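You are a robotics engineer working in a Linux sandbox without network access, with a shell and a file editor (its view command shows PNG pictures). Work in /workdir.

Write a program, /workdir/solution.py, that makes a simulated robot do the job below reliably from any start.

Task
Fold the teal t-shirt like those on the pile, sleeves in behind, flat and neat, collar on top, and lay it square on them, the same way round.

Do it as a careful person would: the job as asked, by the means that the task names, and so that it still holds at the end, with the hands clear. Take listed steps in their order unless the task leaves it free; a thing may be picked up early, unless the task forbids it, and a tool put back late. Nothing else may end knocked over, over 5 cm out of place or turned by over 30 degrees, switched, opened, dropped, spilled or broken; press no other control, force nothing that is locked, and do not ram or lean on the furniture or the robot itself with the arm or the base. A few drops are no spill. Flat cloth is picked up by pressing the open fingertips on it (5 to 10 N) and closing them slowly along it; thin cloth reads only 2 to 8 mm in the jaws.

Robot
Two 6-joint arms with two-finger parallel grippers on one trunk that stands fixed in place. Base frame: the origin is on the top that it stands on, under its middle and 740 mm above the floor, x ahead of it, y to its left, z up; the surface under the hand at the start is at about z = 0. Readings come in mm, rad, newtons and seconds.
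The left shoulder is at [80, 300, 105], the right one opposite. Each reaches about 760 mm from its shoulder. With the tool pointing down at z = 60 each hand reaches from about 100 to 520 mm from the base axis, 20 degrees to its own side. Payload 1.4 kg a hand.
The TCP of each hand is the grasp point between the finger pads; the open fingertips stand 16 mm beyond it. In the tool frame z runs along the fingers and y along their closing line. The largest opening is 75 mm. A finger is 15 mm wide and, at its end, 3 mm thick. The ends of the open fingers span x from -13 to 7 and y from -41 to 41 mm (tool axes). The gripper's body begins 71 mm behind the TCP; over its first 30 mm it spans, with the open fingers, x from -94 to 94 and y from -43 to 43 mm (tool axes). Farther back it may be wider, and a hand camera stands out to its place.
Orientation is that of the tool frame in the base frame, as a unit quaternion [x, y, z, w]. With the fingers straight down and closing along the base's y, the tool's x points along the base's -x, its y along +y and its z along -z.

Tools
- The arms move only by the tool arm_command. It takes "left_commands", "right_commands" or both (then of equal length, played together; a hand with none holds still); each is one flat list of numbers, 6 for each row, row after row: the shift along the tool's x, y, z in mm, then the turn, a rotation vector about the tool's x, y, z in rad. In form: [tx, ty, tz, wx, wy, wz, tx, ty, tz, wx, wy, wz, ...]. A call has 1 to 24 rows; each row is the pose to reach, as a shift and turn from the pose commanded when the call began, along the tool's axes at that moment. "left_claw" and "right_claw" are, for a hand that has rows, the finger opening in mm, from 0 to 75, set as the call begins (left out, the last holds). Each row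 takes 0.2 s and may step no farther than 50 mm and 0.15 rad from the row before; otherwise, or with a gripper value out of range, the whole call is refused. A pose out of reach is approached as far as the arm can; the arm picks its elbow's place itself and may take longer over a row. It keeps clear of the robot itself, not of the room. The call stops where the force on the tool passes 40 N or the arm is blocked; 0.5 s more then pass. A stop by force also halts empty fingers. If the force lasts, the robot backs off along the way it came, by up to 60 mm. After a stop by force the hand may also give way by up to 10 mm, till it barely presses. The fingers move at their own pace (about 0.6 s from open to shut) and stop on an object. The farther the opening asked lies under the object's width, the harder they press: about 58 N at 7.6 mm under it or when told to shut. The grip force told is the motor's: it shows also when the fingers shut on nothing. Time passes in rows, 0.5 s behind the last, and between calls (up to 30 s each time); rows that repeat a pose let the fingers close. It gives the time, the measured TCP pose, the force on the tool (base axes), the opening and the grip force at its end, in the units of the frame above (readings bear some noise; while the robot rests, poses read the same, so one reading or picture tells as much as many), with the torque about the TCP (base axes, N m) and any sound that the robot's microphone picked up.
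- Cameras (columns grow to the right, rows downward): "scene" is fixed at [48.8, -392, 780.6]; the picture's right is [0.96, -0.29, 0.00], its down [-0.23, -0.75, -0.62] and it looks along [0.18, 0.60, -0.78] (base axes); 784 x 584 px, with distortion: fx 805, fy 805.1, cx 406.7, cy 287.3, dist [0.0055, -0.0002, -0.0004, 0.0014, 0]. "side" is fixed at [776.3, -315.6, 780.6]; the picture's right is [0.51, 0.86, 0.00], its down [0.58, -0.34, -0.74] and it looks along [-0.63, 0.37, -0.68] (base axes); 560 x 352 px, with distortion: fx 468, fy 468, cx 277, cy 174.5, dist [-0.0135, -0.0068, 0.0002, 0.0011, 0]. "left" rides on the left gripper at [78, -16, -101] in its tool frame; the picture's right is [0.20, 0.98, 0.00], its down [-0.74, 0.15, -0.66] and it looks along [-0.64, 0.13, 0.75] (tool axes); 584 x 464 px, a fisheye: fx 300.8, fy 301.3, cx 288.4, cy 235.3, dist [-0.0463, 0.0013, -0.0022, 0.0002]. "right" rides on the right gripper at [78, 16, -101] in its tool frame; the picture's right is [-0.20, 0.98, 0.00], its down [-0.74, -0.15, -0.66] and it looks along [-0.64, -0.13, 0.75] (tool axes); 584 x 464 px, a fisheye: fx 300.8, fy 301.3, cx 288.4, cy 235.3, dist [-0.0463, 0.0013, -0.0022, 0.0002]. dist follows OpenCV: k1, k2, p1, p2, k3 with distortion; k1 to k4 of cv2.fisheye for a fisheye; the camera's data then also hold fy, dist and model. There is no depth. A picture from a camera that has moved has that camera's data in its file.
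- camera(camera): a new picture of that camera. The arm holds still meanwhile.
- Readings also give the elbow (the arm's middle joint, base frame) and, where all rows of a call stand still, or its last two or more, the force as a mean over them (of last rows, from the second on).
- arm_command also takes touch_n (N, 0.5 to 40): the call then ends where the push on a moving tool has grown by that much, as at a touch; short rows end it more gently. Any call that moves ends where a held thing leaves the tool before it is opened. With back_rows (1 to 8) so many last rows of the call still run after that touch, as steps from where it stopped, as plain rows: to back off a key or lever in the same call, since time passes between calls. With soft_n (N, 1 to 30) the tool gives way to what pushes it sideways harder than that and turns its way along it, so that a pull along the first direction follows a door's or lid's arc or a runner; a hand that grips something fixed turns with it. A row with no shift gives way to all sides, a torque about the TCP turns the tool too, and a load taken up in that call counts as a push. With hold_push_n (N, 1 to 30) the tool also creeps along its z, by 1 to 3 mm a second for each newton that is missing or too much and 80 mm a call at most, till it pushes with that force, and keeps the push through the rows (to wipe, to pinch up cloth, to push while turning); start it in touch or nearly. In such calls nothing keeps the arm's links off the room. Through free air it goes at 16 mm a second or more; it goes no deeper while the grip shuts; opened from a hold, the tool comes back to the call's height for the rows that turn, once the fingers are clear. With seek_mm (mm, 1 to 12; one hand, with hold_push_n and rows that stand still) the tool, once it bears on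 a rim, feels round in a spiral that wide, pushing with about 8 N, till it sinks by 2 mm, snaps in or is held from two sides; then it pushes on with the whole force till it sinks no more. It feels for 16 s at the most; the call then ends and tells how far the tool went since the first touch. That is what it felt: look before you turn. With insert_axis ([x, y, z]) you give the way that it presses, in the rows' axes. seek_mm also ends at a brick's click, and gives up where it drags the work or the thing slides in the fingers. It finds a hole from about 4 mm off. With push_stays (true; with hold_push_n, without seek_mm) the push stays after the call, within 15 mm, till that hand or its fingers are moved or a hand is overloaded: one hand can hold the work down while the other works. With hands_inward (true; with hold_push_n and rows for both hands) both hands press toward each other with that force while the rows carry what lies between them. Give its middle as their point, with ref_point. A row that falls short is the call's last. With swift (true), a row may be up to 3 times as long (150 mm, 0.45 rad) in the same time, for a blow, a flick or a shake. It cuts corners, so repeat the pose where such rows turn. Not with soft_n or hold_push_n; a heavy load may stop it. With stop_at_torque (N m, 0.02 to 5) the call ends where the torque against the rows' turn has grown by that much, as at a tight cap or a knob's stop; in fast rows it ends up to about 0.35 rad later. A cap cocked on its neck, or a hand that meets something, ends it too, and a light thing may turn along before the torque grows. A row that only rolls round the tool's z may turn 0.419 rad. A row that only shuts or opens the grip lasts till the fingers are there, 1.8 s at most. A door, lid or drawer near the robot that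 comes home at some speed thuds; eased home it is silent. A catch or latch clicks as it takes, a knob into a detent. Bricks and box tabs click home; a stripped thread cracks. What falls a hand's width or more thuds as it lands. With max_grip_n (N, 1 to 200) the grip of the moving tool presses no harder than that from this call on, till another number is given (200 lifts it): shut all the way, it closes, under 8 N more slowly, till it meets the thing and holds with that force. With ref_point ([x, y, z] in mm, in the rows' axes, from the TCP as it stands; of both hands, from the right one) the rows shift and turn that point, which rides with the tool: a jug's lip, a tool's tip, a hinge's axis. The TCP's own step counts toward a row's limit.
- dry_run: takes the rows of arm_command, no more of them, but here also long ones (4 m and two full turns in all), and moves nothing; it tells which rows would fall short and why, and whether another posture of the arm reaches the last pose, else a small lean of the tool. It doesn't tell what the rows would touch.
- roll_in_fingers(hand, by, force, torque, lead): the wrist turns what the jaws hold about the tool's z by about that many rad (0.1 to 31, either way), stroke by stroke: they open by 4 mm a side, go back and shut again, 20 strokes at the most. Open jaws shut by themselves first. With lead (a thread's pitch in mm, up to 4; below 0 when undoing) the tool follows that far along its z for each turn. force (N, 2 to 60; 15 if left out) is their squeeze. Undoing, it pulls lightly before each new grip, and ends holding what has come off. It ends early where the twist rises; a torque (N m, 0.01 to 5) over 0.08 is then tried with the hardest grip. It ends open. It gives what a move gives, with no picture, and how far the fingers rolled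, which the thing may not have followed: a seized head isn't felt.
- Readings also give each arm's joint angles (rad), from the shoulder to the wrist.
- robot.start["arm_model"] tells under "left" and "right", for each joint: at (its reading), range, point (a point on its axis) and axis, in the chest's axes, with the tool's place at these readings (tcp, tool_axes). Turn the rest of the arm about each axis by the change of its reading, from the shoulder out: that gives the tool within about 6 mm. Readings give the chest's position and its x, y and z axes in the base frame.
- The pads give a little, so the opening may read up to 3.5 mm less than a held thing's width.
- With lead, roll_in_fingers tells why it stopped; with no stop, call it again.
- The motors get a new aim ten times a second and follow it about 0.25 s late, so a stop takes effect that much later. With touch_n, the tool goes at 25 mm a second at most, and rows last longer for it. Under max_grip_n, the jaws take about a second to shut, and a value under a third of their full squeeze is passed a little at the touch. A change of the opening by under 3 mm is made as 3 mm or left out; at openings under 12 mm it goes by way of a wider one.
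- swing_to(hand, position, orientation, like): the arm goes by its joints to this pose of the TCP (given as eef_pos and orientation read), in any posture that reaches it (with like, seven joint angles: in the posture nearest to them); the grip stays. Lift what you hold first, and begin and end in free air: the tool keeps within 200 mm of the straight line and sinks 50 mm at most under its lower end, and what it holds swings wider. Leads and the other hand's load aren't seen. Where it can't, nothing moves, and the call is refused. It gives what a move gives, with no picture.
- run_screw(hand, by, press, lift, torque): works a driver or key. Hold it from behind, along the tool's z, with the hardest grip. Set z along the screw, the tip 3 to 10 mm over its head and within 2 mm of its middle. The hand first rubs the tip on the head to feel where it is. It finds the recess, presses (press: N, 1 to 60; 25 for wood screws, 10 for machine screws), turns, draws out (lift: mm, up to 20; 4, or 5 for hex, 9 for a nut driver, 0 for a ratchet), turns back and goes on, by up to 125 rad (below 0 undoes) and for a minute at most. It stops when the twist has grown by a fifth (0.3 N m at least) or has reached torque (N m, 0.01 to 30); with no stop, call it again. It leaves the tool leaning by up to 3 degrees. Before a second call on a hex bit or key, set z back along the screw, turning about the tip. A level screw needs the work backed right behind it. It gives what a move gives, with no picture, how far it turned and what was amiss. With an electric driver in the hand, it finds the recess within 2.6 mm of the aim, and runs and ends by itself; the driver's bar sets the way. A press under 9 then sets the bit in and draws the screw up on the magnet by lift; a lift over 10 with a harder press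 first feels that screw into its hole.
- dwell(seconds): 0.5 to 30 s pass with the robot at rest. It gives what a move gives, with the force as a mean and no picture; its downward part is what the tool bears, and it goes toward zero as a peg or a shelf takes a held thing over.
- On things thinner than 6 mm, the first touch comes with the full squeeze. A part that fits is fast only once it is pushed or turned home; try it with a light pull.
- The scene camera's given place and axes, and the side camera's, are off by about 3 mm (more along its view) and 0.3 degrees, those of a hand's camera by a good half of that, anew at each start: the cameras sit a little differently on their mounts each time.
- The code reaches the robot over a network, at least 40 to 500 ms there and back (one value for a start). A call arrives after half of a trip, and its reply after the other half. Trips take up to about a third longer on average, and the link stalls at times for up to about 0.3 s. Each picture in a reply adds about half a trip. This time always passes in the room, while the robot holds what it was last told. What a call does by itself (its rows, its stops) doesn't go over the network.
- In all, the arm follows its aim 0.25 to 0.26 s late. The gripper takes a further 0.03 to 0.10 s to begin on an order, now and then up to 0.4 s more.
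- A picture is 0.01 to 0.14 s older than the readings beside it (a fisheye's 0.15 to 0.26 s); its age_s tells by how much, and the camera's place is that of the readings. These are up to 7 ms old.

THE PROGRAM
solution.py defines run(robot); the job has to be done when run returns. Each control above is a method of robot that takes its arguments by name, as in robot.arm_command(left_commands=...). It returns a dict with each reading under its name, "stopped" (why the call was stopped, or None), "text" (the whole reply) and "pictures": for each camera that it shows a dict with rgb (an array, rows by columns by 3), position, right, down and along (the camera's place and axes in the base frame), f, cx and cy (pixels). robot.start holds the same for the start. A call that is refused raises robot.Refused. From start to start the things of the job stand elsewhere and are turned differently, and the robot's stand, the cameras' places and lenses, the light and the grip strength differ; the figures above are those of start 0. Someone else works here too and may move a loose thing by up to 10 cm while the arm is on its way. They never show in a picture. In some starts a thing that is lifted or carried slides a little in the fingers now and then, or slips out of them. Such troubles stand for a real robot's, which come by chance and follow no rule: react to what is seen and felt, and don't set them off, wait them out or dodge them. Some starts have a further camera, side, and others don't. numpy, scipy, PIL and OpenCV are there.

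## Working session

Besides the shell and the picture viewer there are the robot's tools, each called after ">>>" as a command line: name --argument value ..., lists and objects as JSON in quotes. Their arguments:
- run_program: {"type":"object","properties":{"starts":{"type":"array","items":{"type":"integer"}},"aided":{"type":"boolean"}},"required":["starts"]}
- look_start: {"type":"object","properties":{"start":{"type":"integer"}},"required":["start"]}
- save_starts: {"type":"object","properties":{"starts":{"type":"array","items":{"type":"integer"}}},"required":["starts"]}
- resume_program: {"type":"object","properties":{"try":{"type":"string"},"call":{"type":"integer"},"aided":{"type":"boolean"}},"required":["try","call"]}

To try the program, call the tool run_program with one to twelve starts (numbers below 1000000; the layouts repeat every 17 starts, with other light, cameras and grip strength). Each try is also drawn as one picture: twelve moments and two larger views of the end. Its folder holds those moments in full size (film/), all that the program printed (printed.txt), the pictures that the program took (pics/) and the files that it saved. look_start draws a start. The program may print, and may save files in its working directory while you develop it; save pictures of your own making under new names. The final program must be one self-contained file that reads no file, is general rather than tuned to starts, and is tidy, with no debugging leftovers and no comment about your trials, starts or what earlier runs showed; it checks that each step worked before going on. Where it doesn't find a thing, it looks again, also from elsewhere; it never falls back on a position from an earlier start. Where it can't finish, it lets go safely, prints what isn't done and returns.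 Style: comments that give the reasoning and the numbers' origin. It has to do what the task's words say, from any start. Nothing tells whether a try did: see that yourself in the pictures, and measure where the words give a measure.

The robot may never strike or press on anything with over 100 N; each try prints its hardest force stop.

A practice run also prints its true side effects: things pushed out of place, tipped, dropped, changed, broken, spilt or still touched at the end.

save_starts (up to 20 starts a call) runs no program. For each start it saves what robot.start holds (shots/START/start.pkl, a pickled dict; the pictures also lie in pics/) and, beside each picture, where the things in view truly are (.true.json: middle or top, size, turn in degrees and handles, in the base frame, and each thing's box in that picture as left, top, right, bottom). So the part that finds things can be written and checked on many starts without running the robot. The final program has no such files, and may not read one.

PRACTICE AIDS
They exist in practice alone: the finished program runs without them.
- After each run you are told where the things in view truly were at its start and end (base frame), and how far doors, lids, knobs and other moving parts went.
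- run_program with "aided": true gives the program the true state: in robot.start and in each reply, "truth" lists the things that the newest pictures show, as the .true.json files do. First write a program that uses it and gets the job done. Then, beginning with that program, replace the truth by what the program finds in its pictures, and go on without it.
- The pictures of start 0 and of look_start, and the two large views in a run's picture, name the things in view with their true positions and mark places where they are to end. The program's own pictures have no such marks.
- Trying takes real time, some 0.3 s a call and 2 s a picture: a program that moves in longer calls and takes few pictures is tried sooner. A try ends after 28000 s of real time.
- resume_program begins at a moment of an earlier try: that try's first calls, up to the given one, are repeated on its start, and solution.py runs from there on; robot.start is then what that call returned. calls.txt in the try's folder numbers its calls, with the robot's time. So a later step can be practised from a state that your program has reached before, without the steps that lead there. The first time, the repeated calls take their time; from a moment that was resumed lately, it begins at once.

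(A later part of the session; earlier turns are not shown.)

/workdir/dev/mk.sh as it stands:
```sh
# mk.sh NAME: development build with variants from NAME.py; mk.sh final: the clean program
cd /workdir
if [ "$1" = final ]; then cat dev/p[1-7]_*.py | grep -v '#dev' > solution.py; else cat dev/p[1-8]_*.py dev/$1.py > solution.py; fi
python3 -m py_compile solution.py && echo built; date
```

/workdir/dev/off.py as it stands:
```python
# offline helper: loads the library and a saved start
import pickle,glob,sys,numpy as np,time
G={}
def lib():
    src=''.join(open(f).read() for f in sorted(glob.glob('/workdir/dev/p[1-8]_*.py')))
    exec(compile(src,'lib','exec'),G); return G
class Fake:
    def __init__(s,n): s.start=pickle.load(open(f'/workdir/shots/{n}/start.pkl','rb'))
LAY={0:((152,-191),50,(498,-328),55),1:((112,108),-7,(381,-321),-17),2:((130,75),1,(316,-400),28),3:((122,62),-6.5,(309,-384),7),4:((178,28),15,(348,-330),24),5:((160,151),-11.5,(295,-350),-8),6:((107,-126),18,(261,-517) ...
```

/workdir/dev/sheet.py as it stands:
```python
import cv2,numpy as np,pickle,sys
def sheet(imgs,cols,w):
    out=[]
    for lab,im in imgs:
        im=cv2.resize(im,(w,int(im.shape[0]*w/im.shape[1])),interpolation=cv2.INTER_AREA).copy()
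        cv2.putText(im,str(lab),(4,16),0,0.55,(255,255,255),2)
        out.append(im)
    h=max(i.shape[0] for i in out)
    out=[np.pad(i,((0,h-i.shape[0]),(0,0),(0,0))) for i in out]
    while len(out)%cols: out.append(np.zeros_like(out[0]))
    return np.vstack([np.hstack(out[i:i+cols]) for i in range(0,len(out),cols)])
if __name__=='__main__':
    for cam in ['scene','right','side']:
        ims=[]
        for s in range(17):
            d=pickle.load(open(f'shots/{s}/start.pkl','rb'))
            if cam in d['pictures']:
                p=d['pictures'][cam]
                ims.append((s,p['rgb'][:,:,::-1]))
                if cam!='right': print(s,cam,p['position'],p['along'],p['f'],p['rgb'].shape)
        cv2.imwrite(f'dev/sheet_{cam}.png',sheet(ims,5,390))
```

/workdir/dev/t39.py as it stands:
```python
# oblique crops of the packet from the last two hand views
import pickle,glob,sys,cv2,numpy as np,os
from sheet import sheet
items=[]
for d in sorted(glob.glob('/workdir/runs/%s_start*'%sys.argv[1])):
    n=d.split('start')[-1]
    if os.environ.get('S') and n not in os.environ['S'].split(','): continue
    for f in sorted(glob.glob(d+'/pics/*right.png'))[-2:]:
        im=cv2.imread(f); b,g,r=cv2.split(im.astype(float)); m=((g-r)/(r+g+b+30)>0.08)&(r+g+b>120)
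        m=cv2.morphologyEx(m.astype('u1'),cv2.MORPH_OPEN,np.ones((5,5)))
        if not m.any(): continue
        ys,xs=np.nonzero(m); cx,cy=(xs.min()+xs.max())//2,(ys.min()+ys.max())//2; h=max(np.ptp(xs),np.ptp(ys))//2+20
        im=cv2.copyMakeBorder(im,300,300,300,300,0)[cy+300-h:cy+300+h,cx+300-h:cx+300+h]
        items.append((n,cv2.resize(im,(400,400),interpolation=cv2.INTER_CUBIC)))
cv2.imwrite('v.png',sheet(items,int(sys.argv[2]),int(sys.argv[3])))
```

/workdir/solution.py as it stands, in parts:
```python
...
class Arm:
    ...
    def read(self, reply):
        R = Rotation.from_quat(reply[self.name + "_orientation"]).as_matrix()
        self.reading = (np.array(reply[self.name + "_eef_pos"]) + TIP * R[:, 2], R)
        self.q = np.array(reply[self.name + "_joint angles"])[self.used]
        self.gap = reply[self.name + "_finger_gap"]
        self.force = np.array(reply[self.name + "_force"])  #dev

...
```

```bash
cd /workdir/dev; cat ../runs/066_start51023/log.txt ../runs/067_start51013/log.txt | cut -c1-160; python3 - <<'E'
import cv2,glob,os
from sheet import sheet
it=[]
for d in ('066_start51023','067_start51013'):
    for f in sorted(glob.glob(f'/workdir/runs/{d}/end?.png')): it.append((d[-5:]+' '+f[-5],cv2.imread(f)))
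cv2.imwrite('v.png',sheet(it,3,400))
E
```

```text
variant [{'a': [60, -42]}, {'a': [5, -42]}]
  plans 1.0 4
 plan True [('right', 4, [298.0, -584.0, 54.0], -25, 0)]
 press [ 60. -41.] 53.0 [ 1. -0.  5.] 24.0
 open  [ 61. -41.] 50.0 [-0.  1.  3.] 74.4
PACKET 0 u -129 107 shoulder -102 83 near -82 76 match 91 out 0 151.1 seam None
PACKET 1 u -128 108 shoulder -102 84 near -82 76 match 94 out 0 157.8 seam None
PACKET 2 u -138 110 shoulder -103 85 near -84 74 match 90 out 0 163.3 seam None
  plans 1.0 4
 plan True [('right', 4, [248.0, -561.0, 54.0], -25, 0)]
 press [  4. -42.] 58.0 [-0. -0.  8.] 24.0
 open  [  3. -45.] 62.0 [-1. -0.  1.] 74.9
PACKET 3 u -123 109 shoulder -92 89 near -78 80 match 91 out 0 179.7 seam None
PACKET 4 u -122 109 shoulder -90 92 near -78 80 match 85 out 0 186.9 seam None
PACKET 5 u -131 111 shoulder -91 92 near -78 82 match 87 out 0 192.5 seam 1.0
variant [{'a': [5, -36]}, {'a': [55, -38]}, {'a': [-45, -34]}]
  plans 1.0 4
 plan True [('right', 58, [517.0, -338.0, 57.0], 59, 28)]
 press [  3. -36.] 56.0 [ 7. -2.  6.] 24.0
 open  [  1. -47.] 58.0 [ 2. -0.  6.] 74.5
PACKET 0 u -112 112 shoulder -61 104 near -69 85 match 89 out 5 129.1 seam 2.0
  plans 1.0 4
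 plan True [('right', 49, [529.0, -289.0, 58.0], -111, 20)]
 press [ 51. -37.] 55.0 [ 2. -1.  6.] 24.0
 open  [ 49. -49.] 57.0 [1. 0. 4.] 74.6
PACKET 1 u -114 120 shoulder -47 121 near -70 82 match 90 out 0 147.0 seam 27.0
  plans 1.0 4
 plan True [('right', 59, [505.0, -387.0, 57.0], 59, 28)]
 press [-47. -34.] 54.0 [ 3. -2.  8.] 24.1
 open  [-49. -45.] 56.0 [ 2. -0.  3.] 74.4
PACKET 2 u -113 120 shoulder -48 122 near -67 83 match 92 out 0 160.5 seam 28.0
```

View /workdir/dev/v.png

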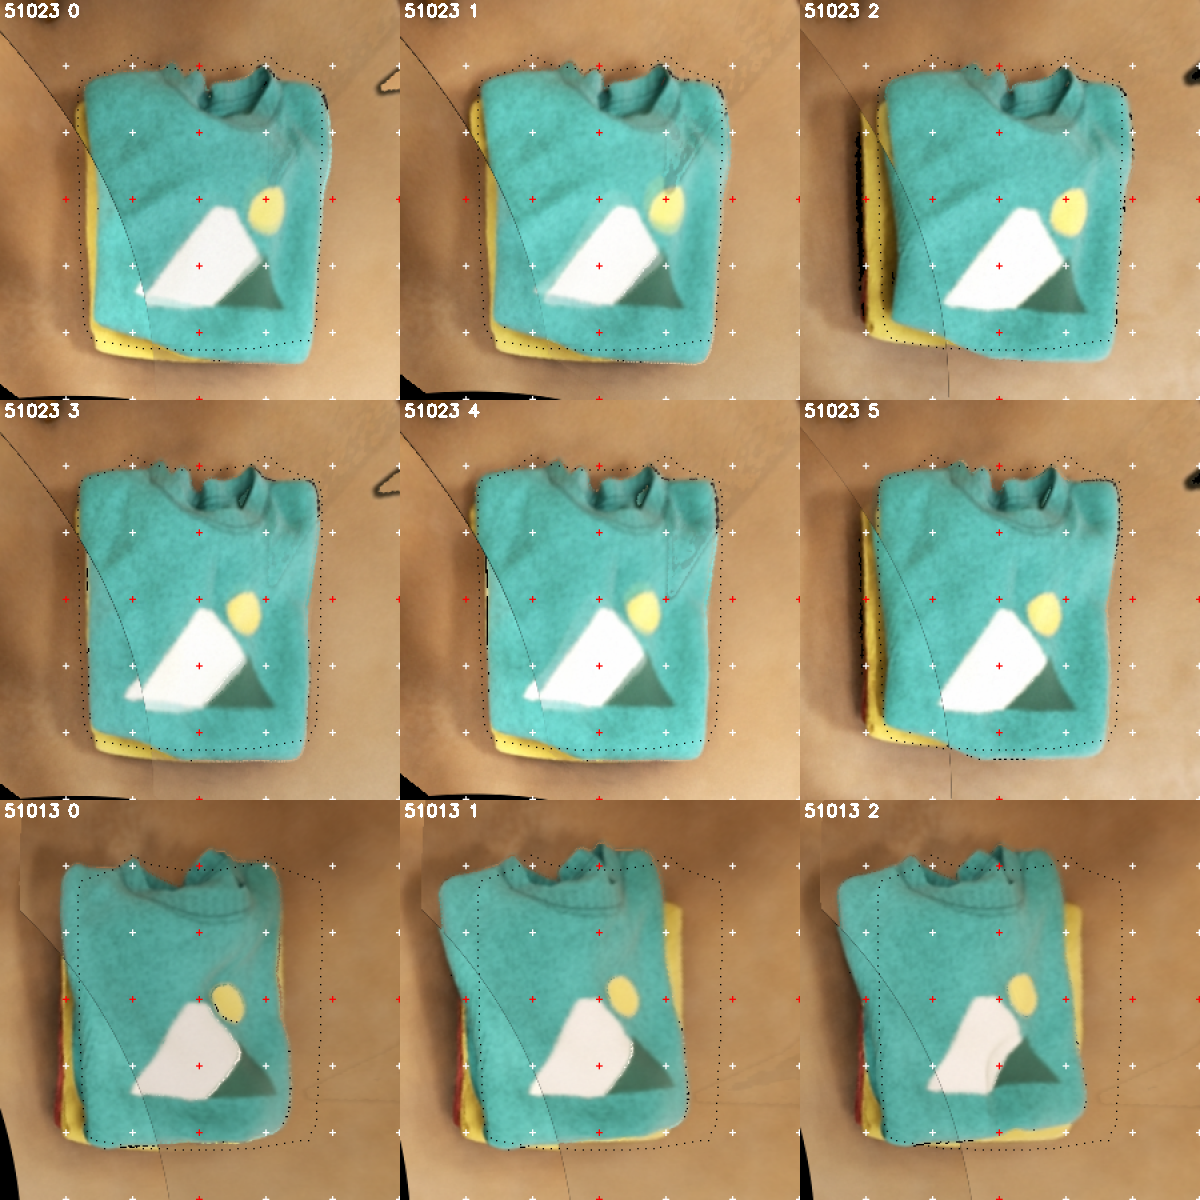

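```bash
cd /workdir/dev; sh mk.sh final; cmp ../solution.py old/final_065.py && cmp ../solution.py ../runs/065_start51012/solution.py && echo identical; python3 - <<'E'
import ast,re,collections
s=open('/workdir/solution.py').read(); T=ast.parse(s)
words=collections.Counter(re.findall(r'[A-Za-z_]\w*',s))
for n in ast.walk(T):
    if isinstance(n,(ast.FunctionDef,ast.ClassDef)) and words[n.name]<2: print('unused def',n.name)
    if isinstance(n,ast.Attribute) and isinstance(n.ctx,ast.Store) and words[n.attr]<2: print('unused attr',n.attr)
    if isinstance(n,ast.FunctionDef):
        st={x.id for x in ast.walk(n) if isinstance(x,ast.Name) and isinstance(x.ctx,ast.Store)}|{a.arg for a in n.args.args}
        ld={x.id for x in ast.walk(n) if isinstance(x,ast.Name) and isinstance(x.ctx,ast.Load)}
        if st-ld-{'_','self'}: print('unused in',n.name,st-ld-{'_','self'})
print([l for l in s.split('\n') if re.search(r'open\(|pickle|truth|trial|\bruns?\b.*#|#.*\bstarts?\b',l)])
E
grep -n "print(" ../solution.py; wc -l ../solution.py
```

```text
built
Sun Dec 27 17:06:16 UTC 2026
identical
["# Outlines in mm, measured in pictures. The shirt's start at the middle of its hem."]
1209:        print("The packet measures %.0f by %.0f mm (the pile %.0f by %.0f)." % (*(high - low), *PILE_SIZE),
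1213:            print("Its collar is %.0f mm off its middle." % collar)
1253:            print("The hands could not be drawn back:", reason)
1254:    print("Not done: " + job.left_to_do if job.left_to_do else "The shirt lies folded on the pile.")
1254 ../solution.py
```

>>> run_program --starts '[51024,51025,51026,51027,51028,51029,51030,51031,51032,51033,51034,51035]' --aided false

```text
start 51024: the program ran to its end; ended at 108 s after 65 calls; force stops 0; side effects: none; picture: runs/068_start51024/film.png
truly, at the start (base frame, mm): teal t-shirt middle [353.0, 84.0, 2.0], its own corners (two of the hem, then the upper outer ends) [[89.0, -23.0, 2.0], [364.0, -193.0, 7.0], [628.0, 45.0, 3.0], [202.0, 316.0, 2.0]], the middle of its top edge [462.0, 255.0, 2.0], 100% lying open; folded yellow t-shirt middle [423.0, -302.0, 31.0], turned -16.0 degrees; folded red t-shirt middle [435.0, -297.0, 10.0], turned -18.0 degrees; starch tin middle [177.0, 559.0, 159.0], turned -45.0 degrees
truly, at the end (base frame, mm): teal t-shirt middle [427.0, -313.0, 56.0], its own corners (two of the hem, then the upper outer ends) [[432.0, -233.0, 48.0], [452.0, -253.0, 55.0], [408.0, -221.0, 56.0], [490.0, -267.0, 57.0]], the middle of its top edge [450.0, -195.0, 43.0], 27% lying open; folded yellow t-shirt middle [423.0, -302.0, 31.0], turned -16.0 degrees; folded red t-shirt middle [435.0, -297.0, 10.0], turned -18.0 degrees; starch tin middle [177.0, 559.0, 159.0], turned -45.0 degrees; soap tin middle [85.0, 651.0, 139.0], turned -45.0 degrees
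The packet measures 245 by 195 mm (the pile 229 by 189). Its edges are within 9 mm of the pile's.
Its collar is 1 mm off its middle.
The shirt lies folded on the pile.

start 51025: the program ran to its end; ended at 122 s after 73 calls; force stops 0; side effects: none; picture: runs/068_start51025/film.png
truly, at the start (base frame, mm): teal t-shirt middle [397.0, 91.0, 2.0], its own corners (two of the hem, then the upper outer ends) [[159.0, 248.0, 2.0], [172.0, -84.0, 2.0], [522.0, -156.0, 3.0], [502.0, 348.0, 3.0]], the middle of its top edge [600.0, 99.0, 2.0], 100% lying open; folded yellow t-shirt middle [352.0, -386.0, 31.0], turned -68.0 degrees; folded red t-shirt middle [365.0, -389.0, 10.0], turned -70.0 degrees; button tin middle [670.0, -460.0, 146.0], turned -90.0 degrees; starch tin middle [670.0, 520.0, 159.0], turned -90.0 degrees; soap tin middle [670.0, 650.0, 139.0], turned -90.0 degrees
truly, at the end (base frame, mm): teal t-shirt middle [336.0, -394.0, 56.0], its own corners (two of the hem, then the upper outer ends) [[394.0, -366.0, 47.0], [410.0, -368.0, 45.0], [381.0, -322.0, 49.0], [411.0, -419.0, 60.0]], the middle of its top edge [442.0, -352.0, 43.0], 27% lying open; folded yellow t-shirt middle [352.0, -387.0, 31.0], turned -68.0 degrees; folded red t-shirt middle [365.0, -389.0, 10.0], turned -70.0 degrees; button tin middle [670.0, -460.0, 146.0], turned -90.0 degrees; starch tin middle [670.0, 520.0, 159.0], turned -90.0 degrees
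The packet measures 225 by 178 mm (the pile 229 by 189). Its edges are within 14 mm of the pile's.
Its collar is 5 mm off its middle.
The shirt lies folded on the pile.

start 51026: the program ran to its end; ended at 128 s after 74 calls; force stops 0; side effects: none; picture: runs/068_start51026/film.png
truly, at the start (base frame, mm): teal t-shirt middle [377.0, 86.0, 2.0], its own corners (two of the hem, then the upper outer ends) [[105.0, 173.0, 2.0], [208.0, -144.0, 2.0], [563.0, -119.0, 3.0], [408.0, 361.0, 3.0]], the middle of its top edge [570.0, 148.0, 2.0], 100% lying open; folded yellow t-shirt middle [365.0, -392.0, 31.0], turned -100.0 degrees; folded red t-shirt middle [373.0, -406.0, 10.0], turned -102.0 degrees; button tin middle [620.0, -460.0, 146.0], turned -90.0 degrees; starch tin middle [620.0, 520.0, 159.0], turned -90.0 degrees; soap tin middle [620.0, 650.0, 139.0], turned -90.0 degrees
truly, at the end (base frame, mm): teal t-shirt middle [350.0, -392.0, 56.0], its own corners (two of the hem, then the upper outer ends) [[416.0, -394.0, 47.0], [426.0, -398.0, 51.0], [396.0, -435.0, 63.0], [411.0, -432.0, 62.0]], the middle of its top edge [457.0, -424.0, 51.0], 26% lying open; folded yellow t-shirt middle [365.0, -392.0, 31.0], turned -100.0 degrees; folded red t-shirt middle [373.0, -406.0, 10.0], turned -102.0 degrees; button tin middle [620.0, -460.0, 146.0], turned -90.0 degrees; starch tin middle [620.0, 520.0, 159.0], turned -90.0 degrees
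The packet measures 227 by 179 mm (the pile 229 by 189). Its edges are within 9 mm of the pile's.
Its collar is 2 mm off its middle.
The shirt lies folded on the pile.

start 51027: the program ran to its end; ended at 150 s after 66 calls; force stops 0; side effects: none; picture: runs/068_start51027/film.png
truly, at the start (base frame, mm): teal t-shirt middle [335.0, 29.0, 2.0], its own corners (two of the hem, then the upper outer ends) [[75.0, 146.0, 2.0], [141.0, -180.0, 2.0], [498.0, -195.0, 3.0], [397.0, 299.0, 3.0]], the middle of its top edge [534.0, 70.0, 2.0], 100% lying open; folded yellow t-shirt middle [287.0, -400.0, 31.0], turned -118.0 degrees; folded red t-shirt middle [291.0, -407.0, 10.0], turned -120.0 degrees; starch tin middle [620.0, 470.0, 159.0], turned -90.0 degrees; button tin middle [620.0, -510.0, 146.0], turned -90.0 degrees; soap tin middle [620.0, 600.0, 139.0], turned -90.0 degrees
truly, at the end (base frame, mm): teal t-shirt middle [278.0, -394.0, 58.0], its own corners (two of the hem, then the upper outer ends) [[368.0, -410.0, 53.0], [345.0, -422.0, 57.0], [362.0, -375.0, 63.0], [312.0, -440.0, 67.0]], the middle of its top edge [383.0, -438.0, 43.0], 26% lying open; folded yellow t-shirt middle [287.0, -400.0, 31.0], turned -118.0 degrees; folded red t-shirt middle [291.0, -407.0, 10.0], turned -120.0 degrees; starch tin middle [620.0, 470.0, 159.0], turned -90.0 degrees; button tin middle [620.0, -510.0, 146.0], turned -90.0 degrees
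The packet measures 225 by 177 mm (the pile 229 by 189). Its edges are within 15 mm of the pile's.
Its collar is 5 mm off its middle.
The shirt lies folded on the pile.

start 51028: the program ran to its end; ended at 117 s after 66 calls; force stops 0; side effects: none; picture: runs/068_start51028/film.png
truly, at the start (base frame, mm): teal t-shirt middle [382.0, 68.0, 2.0], its own corners (two of the hem, then the upper outer ends) [[112.0, 160.0, 2.0], [209.0, -159.0, 2.0], [565.0, -140.0, 3.0], [418.0, 342.0, 3.0]], the middle of its top edge [576.0, 127.0, 2.0], 100% lying open; folded yellow t-shirt middle [299.0, -408.0, 31.0], turned -76.0 degrees; folded red t-shirt middle [312.0, -407.0, 10.0], turned -78.0 degrees; button tin middle [620.0, -460.0, 146.0], turned -90.0 degrees; starch tin middle [620.0, 520.0, 159.0], turned -90.0 degrees; soap tin middle [620.0, 650.0, 139.0], turned -90.0 degrees
truly, at the end (base frame, mm): teal t-shirt middle [283.0, -414.0, 58.0], its own corners (two of the hem, then the upper outer ends) [[345.0, -384.0, 47.0], [350.0, -381.0, 50.0], [321.0, -345.0, 54.0], [350.0, -435.0, 61.0]], the middle of its top edge [398.0, -386.0, 43.0], 26% lying open; folded yellow t-shirt middle [299.0, -408.0, 31.0], turned -76.0 degrees; folded red t-shirt middle [312.0, -407.0, 10.0], turned -78.0 degrees; button tin middle [620.0, -460.0, 146.0], turned -90.0 degrees; starch tin middle [620.0, 520.0, 159.0], turned -90.0 degrees
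The packet measures 237 by 183 mm (the pile 229 by 189). Its edges are within 9 mm of the pile's.
Its collar is 10 mm off its middle.
The shirt lies folded on the pile.

start 51029: the program ran to its end; ended at 101 s after 64 calls; force stops 0; side effects: none; picture: runs/068_start51029/film.png
truly, at the start (base frame, mm): teal t-shirt middle [280.0, -7.0, 2.0], its own corners (two of the hem, then the upper outer ends) [[13.0, -108.0, 2.0], [290.0, -292.0, 2.0], [553.0, -51.0, 3.0], [133.0, 228.0, 3.0]], the middle of its top edge [392.0, 162.0, 2.0], 100% lying open; folded yellow t-shirt middle [421.0, -280.0, 31.0], turned -24.0 degrees; folded red t-shirt middle [431.0, -273.0, 10.0], turned -27.0 degrees; starch tin middle [177.0, 559.0, 159.0], turned -45.0 degrees
truly, at the end (base frame, mm): teal t-shirt middle [419.0, -287.0, 59.0], its own corners (two of the hem, then the upper outer ends) [[433.0, -210.0, 51.0], [440.0, -229.0, 55.0], [380.0, -202.0, 46.0], [470.0, -262.0, 57.0]], the middle of its top edge [464.0, -176.0, 43.0], 26% lying open; folded yellow t-shirt middle [421.0, -280.0, 31.0], turned -24.0 degrees; folded red t-shirt middle [431.0, -273.0, 10.0], turned -27.0 degrees; starch tin middle [177.0, 559.0, 159.0], turned -45.0 degrees; soap tin middle [85.0, 651.0, 139.0], turned -45.0 degrees
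The packet measures 238 by 176 mm (the pile 229 by 189). Its edges are within 11 mm of the pile's.
Its collar is 9 mm off its middle.
The shirt lies folded on the pile.

start 51030: the program ran to its end; ended at 121 s after 64 calls; force stops 0; side effects: none; picture: runs/068_start51030/film.png
truly, at the start (base frame, mm): teal t-shirt middle [337.0, 104.0, 2.0], its own corners (two of the hem, then the upper outer ends) [[53.0, 81.0, 2.0], [269.0, -172.0, 2.0], [588.0, -14.0, 3.0], [261.0, 370.0, 3.0]], the middle of its top edge [491.0, 236.0, 2.0], 100% lying open; folded yellow t-shirt middle [475.0, -335.0, 31.0], turned -13.0 degrees; folded red t-shirt middle [487.0, -330.0, 10.0], turned -16.0 degrees; starch tin middle [177.0, 559.0, 159.0], turned -45.0 degrees
truly, at the end (base frame, mm): teal t-shirt middle [477.0, -341.0, 57.0], its own corners (two of the hem, then the upper outer ends) [[493.0, -279.0, 53.0], [496.0, -282.0, 60.0], [438.0, -257.0, 53.0], [538.0, -283.0, 68.0]], the middle of its top edge [500.0, -224.0, 42.0], 27% lying open; starch tin middle [177.0, 559.0, 159.0], turned -45.0 degrees; folded yellow t-shirt middle [475.0, -335.0, 31.0], turned -13.0 degrees; folded red t-shirt middle [487.0, -330.0, 10.0], turned -16.0 degrees; soap tin middle [85.0, 651.0, 139.0], turned -45.0 degrees
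The packet measures 233 by 195 mm (the pile 229 by 189). Its edges are within 6 mm of the pile's.
Its collar is 8 mm off its middle.
The shirt lies folded on the pile.

start 51031: the program ran to its end; ended at 124 s after 65 calls; force stops 0; side effects: none; picture: runs/068_start51031/film.png
truly, at the start (base frame, mm): teal t-shirt middle [392.0, 85.0, 2.0], its own corners (two of the hem, then the upper outer ends) [[231.0, 321.0, 2.0], [117.0, 8.0, 2.0], [413.0, -191.0, 3.0], [586.0, 283.0, 3.0]], the middle of its top edge [582.0, 16.0, 2.0], 100% lying open; folded yellow t-shirt middle [318.0, -377.0, 31.0], turned -98.0 degrees; folded red t-shirt middle [326.0, -393.0, 10.0], turned -100.0 degrees; button tin middle [670.0, -460.0, 146.0], turned -90.0 degrees; starch tin middle [670.0, 520.0, 159.0], turned -90.0 degrees; soap tin middle [670.0, 650.0, 139.0], turned -90.0 degrees
truly, at the end (base frame, mm): teal t-shirt middle [316.0, -376.0, 58.0], its own corners (two of the hem, then the upper outer ends) [[400.0, -345.0, 58.0], [393.0, -386.0, 56.0], [390.0, -360.0, 55.0], [376.0, -417.0, 61.0]], the middle of its top edge [421.0, -381.0, 49.0], 26% lying open; folded yellow t-shirt middle [318.0, -377.0, 31.0], turned -98.0 degrees; folded red t-shirt middle [326.0, -393.0, 10.0], turned -100.0 degrees; button tin middle [670.0, -460.0, 146.0], turned -90.0 degrees; starch tin middle [670.0, 520.0, 159.0], turned -90.0 degrees
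The packet measures 227 by 182 mm (the pile 229 by 189). Its edges are within 8 mm of the pile's.
Its collar is 0 mm off its middle.
The shirt lies folded on the pile.

start 51032: the program ran to its end; ended at 144 s after 72 calls; force stops 0; side effects: none; picture: runs/068_start51032/film.png
truly, at the start (base frame, mm): teal t-shirt middle [378.0, 57.0, 2.0], its own corners (two of the hem, then the upper outer ends) [[213.0, 290.0, 2.0], [105.0, -25.0, 2.0], [405.0, -219.0, 3.0], [568.0, 259.0, 3.0]], the middle of its top edge [570.0, -9.0, 2.0], 100% lying open; folded yellow t-shirt middle [271.0, -352.0, 31.0], turned -65.0 degrees; folded red t-shirt middle [283.0, -356.0, 10.0], turned -68.0 degrees; starch tin middle [620.0, 470.0, 159.0], turned -90.0 degrees; button tin middle [620.0, -510.0, 146.0], turned -90.0 degrees; soap tin middle [620.0, 600.0, 139.0], turned -90.0 degrees
truly, at the end (base frame, mm): teal t-shirt middle [265.0, -355.0, 56.0], its own corners (two of the hem, then the upper outer ends) [[329.0, -318.0, 46.0], [338.0, -321.0, 48.0], [274.0, -284.0, 60.0], [344.0, -377.0, 61.0]], the middle of its top edge [371.0, -308.0, 43.0], 26% lying open; folded yellow t-shirt middle [271.0, -352.0, 31.0], turned -65.0 degrees; folded red t-shirt middle [283.0, -356.0, 10.0], turned -68.0 degrees; starch tin middle [620.0, 470.0, 159.0], turned -90.0 degrees; button tin middle [620.0, -510.0, 146.0], turned -90.0 degrees; soap tin middle [620.0, 600.0, 139.0], turned -90.0 degrees
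The packet measures 224 by 172 mm (the pile 229 by 189). Its edges are within 9 mm of the pile's.
Its collar is 4 mm off its middle.
The shirt lies folded on the pile.

start 51033: the program ran to its end; ended at 135 s after 72 calls; force stops 0; side effects: none; picture: runs/068_start51033/film.png
truly, at the start (base frame, mm): teal t-shirt middle [382.0, -27.0, 2.0], its own corners (two of the hem, then the upper outer ends) [[192.0, 185.0, 2.0], [120.0, -140.0, 2.0], [439.0, -298.0, 3.0], [548.0, 194.0, 3.0]], the middle of its top edge [580.0, -71.0, 2.0], 100% lying open; folded yellow t-shirt middle [338.0, -437.0, 31.0], turned -85.0 degrees; folded red t-shirt middle [352.0, -441.0, 10.0], turned -88.0 degrees; starch tin middle [670.0, 370.0, 159.0], turned -90.0 degrees; soap tin middle [670.0, 500.0, 139.0], turned -90.0 degrees; button tin middle [670.0, -610.0, 146.0], turned -90.0 degrees
truly, at the end (base frame, mm): teal t-shirt middle [326.0, -442.0, 56.0], its own corners (two of the hem, then the upper outer ends) [[416.0, -436.0, 51.0], [416.0, -418.0, 61.0], [368.0, -371.0, 54.0], [382.0, -482.0, 72.0]], the middle of its top edge [428.0, -429.0, 51.0], 24% lying open; folded yellow t-shirt middle [338.0, -437.0, 31.0], turned -85.0 degrees; folded red t-shirt middle [352.0, -441.0, 10.0], turned -88.0 degrees; starch tin middle [670.0, 370.0, 159.0], turned -90.0 degrees; soap tin middle [670.0, 500.0, 139.0], turned -90.0 degrees
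The packet measures 220 by 186 mm (the pile 229 by 189). Its edges are within 13 mm of the pile's.
Its collar is 6 mm off its middle.
The shirt lies folded on the pile.

start 51034: the program ran to its end; ended at 109 s after 65 calls; force stops 0; side effects: none; picture: runs/068_start51034/film.png
truly, at the start (base frame, mm): teal t-shirt middle [302.0, -14.0, 2.0], its own corners (two of the hem, then the upper outer ends) [[25.0, -83.0, 2.0], [279.0, -299.0, 2.0], [568.0, -90.0, 3.0], [183.0, 236.0, 3.0]], the middle of its top edge [433.0, 140.0, 2.0], 100% lying open; folded yellow t-shirt middle [498.0, -328.0, 31.0], turned -35.0 degrees; folded red t-shirt middle [507.0, -318.0, 10.0], turned -37.0 degrees; starch tin middle [177.0, 559.0, 159.0], turned -45.0 degrees
truly, at the end (base frame, mm): teal t-shirt middle [502.0, -337.0, 56.0], its own corners (two of the hem, then the upper outer ends) [[541.0, -283.0, 51.0], [540.0, -277.0, 53.0], [492.0, -241.0, 54.0], [571.0, -313.0, 57.0]], the middle of its top edge [570.0, -250.0, 43.0], 26% lying open; starch tin middle [177.0, 559.0, 159.0], turned -45.0 degrees; folded yellow t-shirt middle [498.0, -328.0, 31.0], turned -35.0 degrees; folded red t-shirt middle [507.0, -318.0, 10.0], turned -37.0 degrees; soap tin middle [85.0, 651.0, 139.0], turned -45.0 degrees
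The packet measures 229 by 179 mm (the pile 229 by 189). Its edges are within 14 mm of the pile's.
Its collar is 3 mm off its middle.
The shirt lies folded on the pile.

start 51035: the program ran to its end; ended at 119 s after 65 calls; force stops 0; side effects: none; picture: runs/068_start51035/film.png
truly, at the start (base frame, mm): teal t-shirt middle [342.0, 78.0, 2.0], its own corners (two of the hem, then the upper outer ends) [[134.0, 273.0, 2.0], [91.0, -57.0, 2.0], [423.0, -187.0, 3.0], [489.0, 313.0, 3.0]], the middle of its top edge [543.0, 52.0, 2.0], 100% lying open; folded yellow t-shirt middle [381.0, -321.0, 31.0], turned -107.0 degrees; folded red t-shirt middle [388.0, -331.0, 10.0], turned -109.0 degrees; button tin middle [670.0, -460.0, 146.0], turned -90.0 degrees; starch tin middle [670.0, 520.0, 159.0], turned -90.0 degrees; soap tin middle [670.0, 650.0, 139.0], turned -90.0 degrees
truly, at the end (base frame, mm): teal t-shirt middle [375.0, -311.0, 60.0], its own corners (two of the hem, then the upper outer ends) [[444.0, -318.0, 52.0], [449.0, -319.0, 60.0], [436.0, -302.0, 61.0], [414.0, -367.0, 65.0]], the middle of its top edge [480.0, -338.0, 43.0], 24% lying open; folded yellow t-shirt middle [381.0, -321.0, 31.0], turned -107.0 degrees; folded red t-shirt middle [388.0, -331.0, 10.0], turned -109.0 degrees; button tin middle [670.0, -460.0, 146.0], turned -90.0 degrees; starch tin middle [670.0, 520.0, 159.0], turned -90.0 degrees
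The packet measures 228 by 169 mm (the pile 229 by 189). Its edges are within 18 mm of the pile's.
Its collar is 4 mm off its middle.
The shirt lies folded on the pile.
```

```bash
cd /workdir/dev; python3 rep.py 068; cp v.png v1.png; python3 t39.py 068 6 300; cp v.png v2.png; cmp ../solution.py ../runs/068_start51035/solution.py && echo identical
```

```text
identical
```

View /workdir/dev/v1.png

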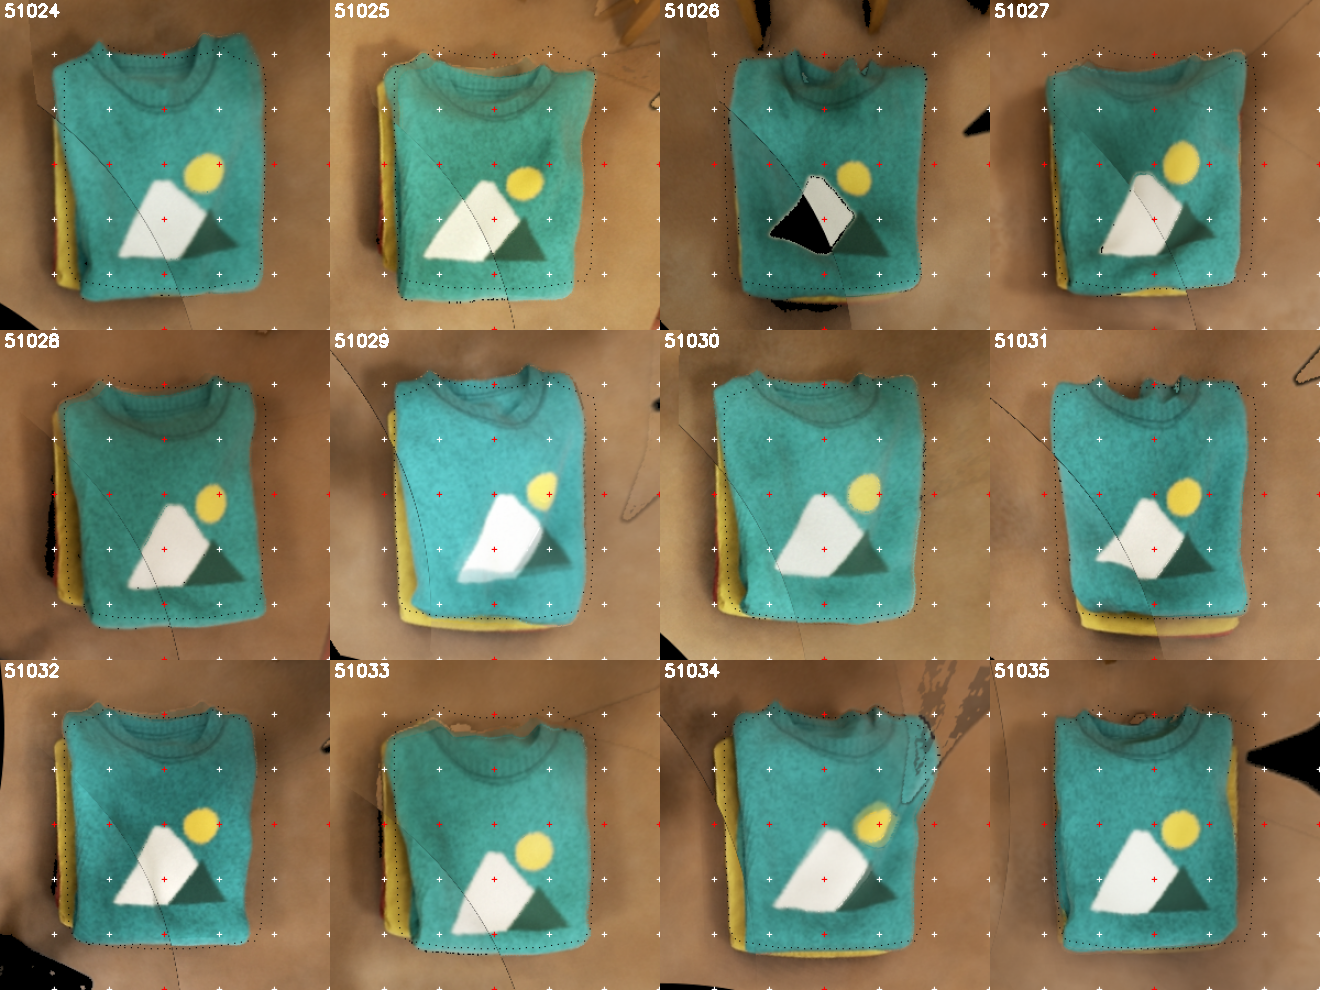

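View /workdir/dev/v2.png

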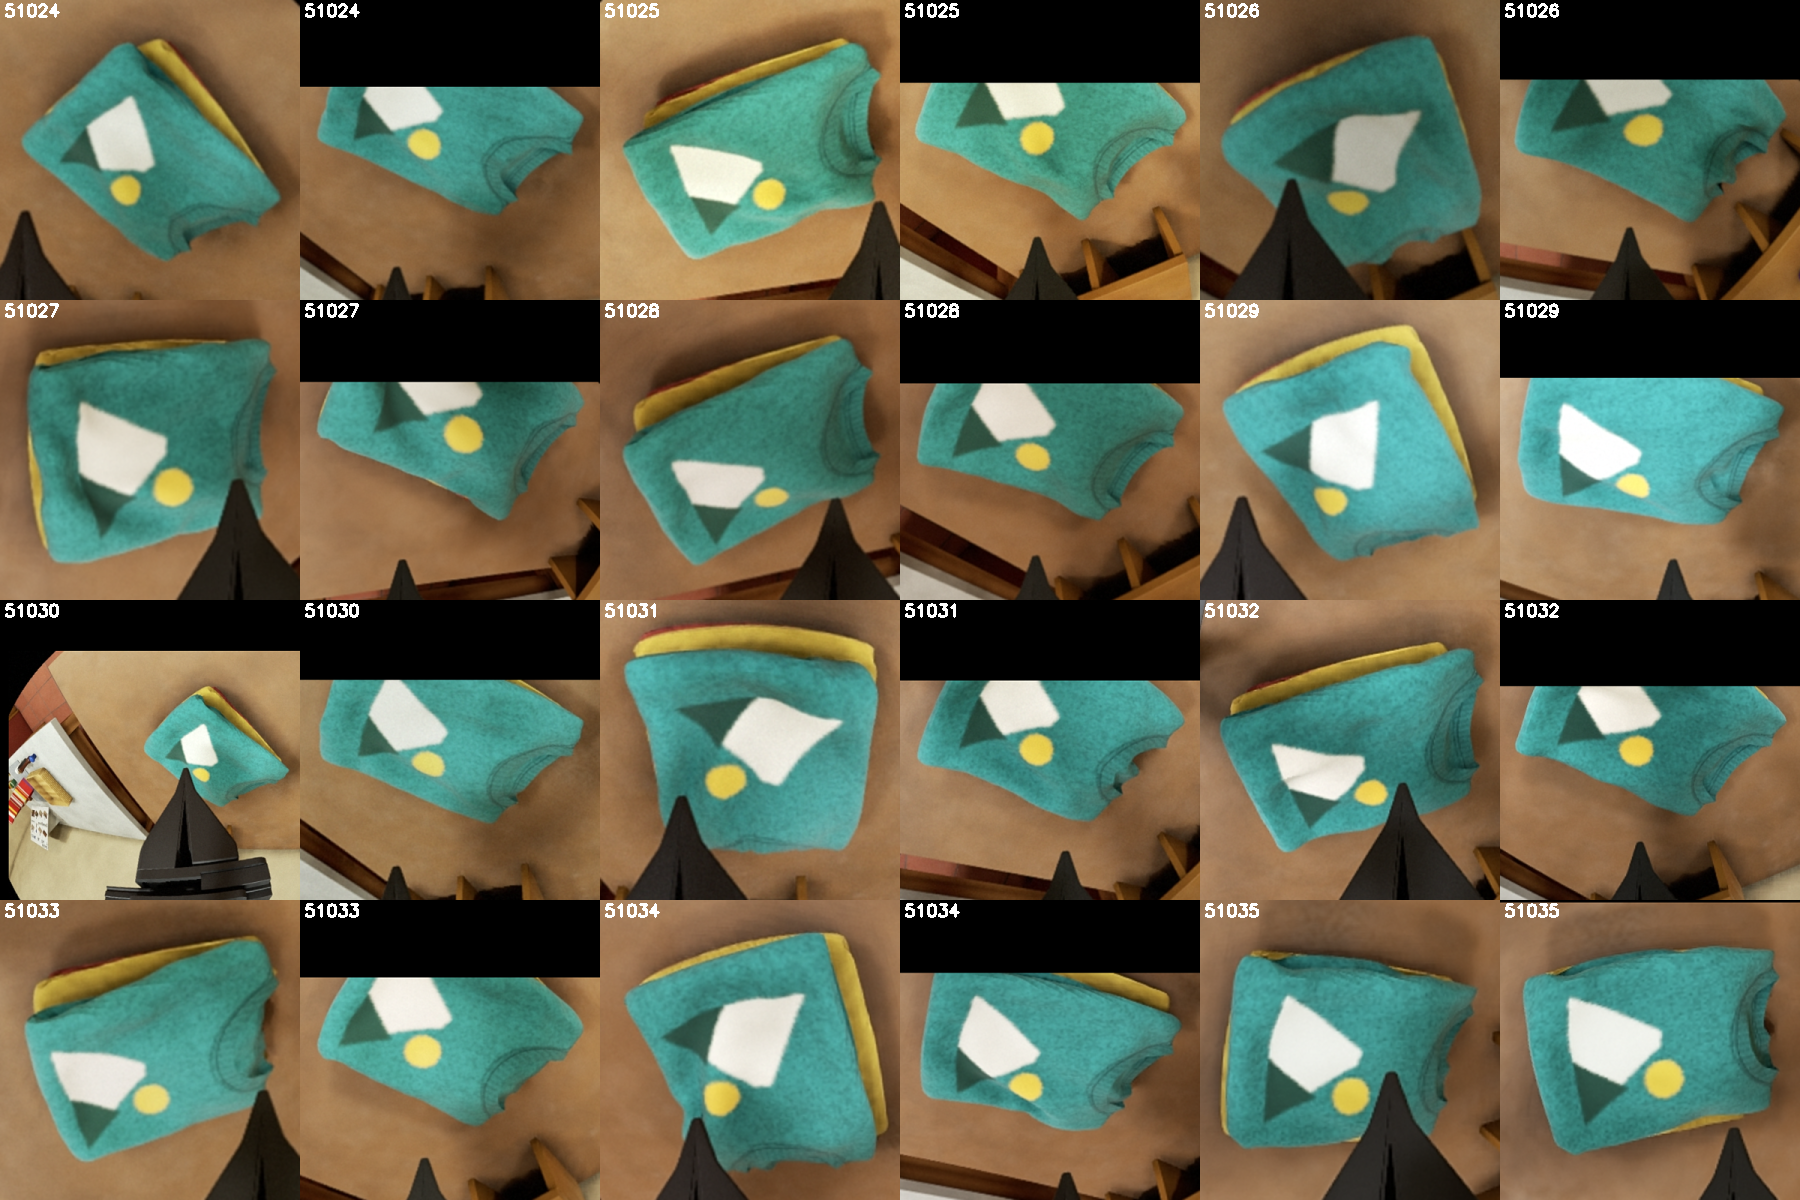

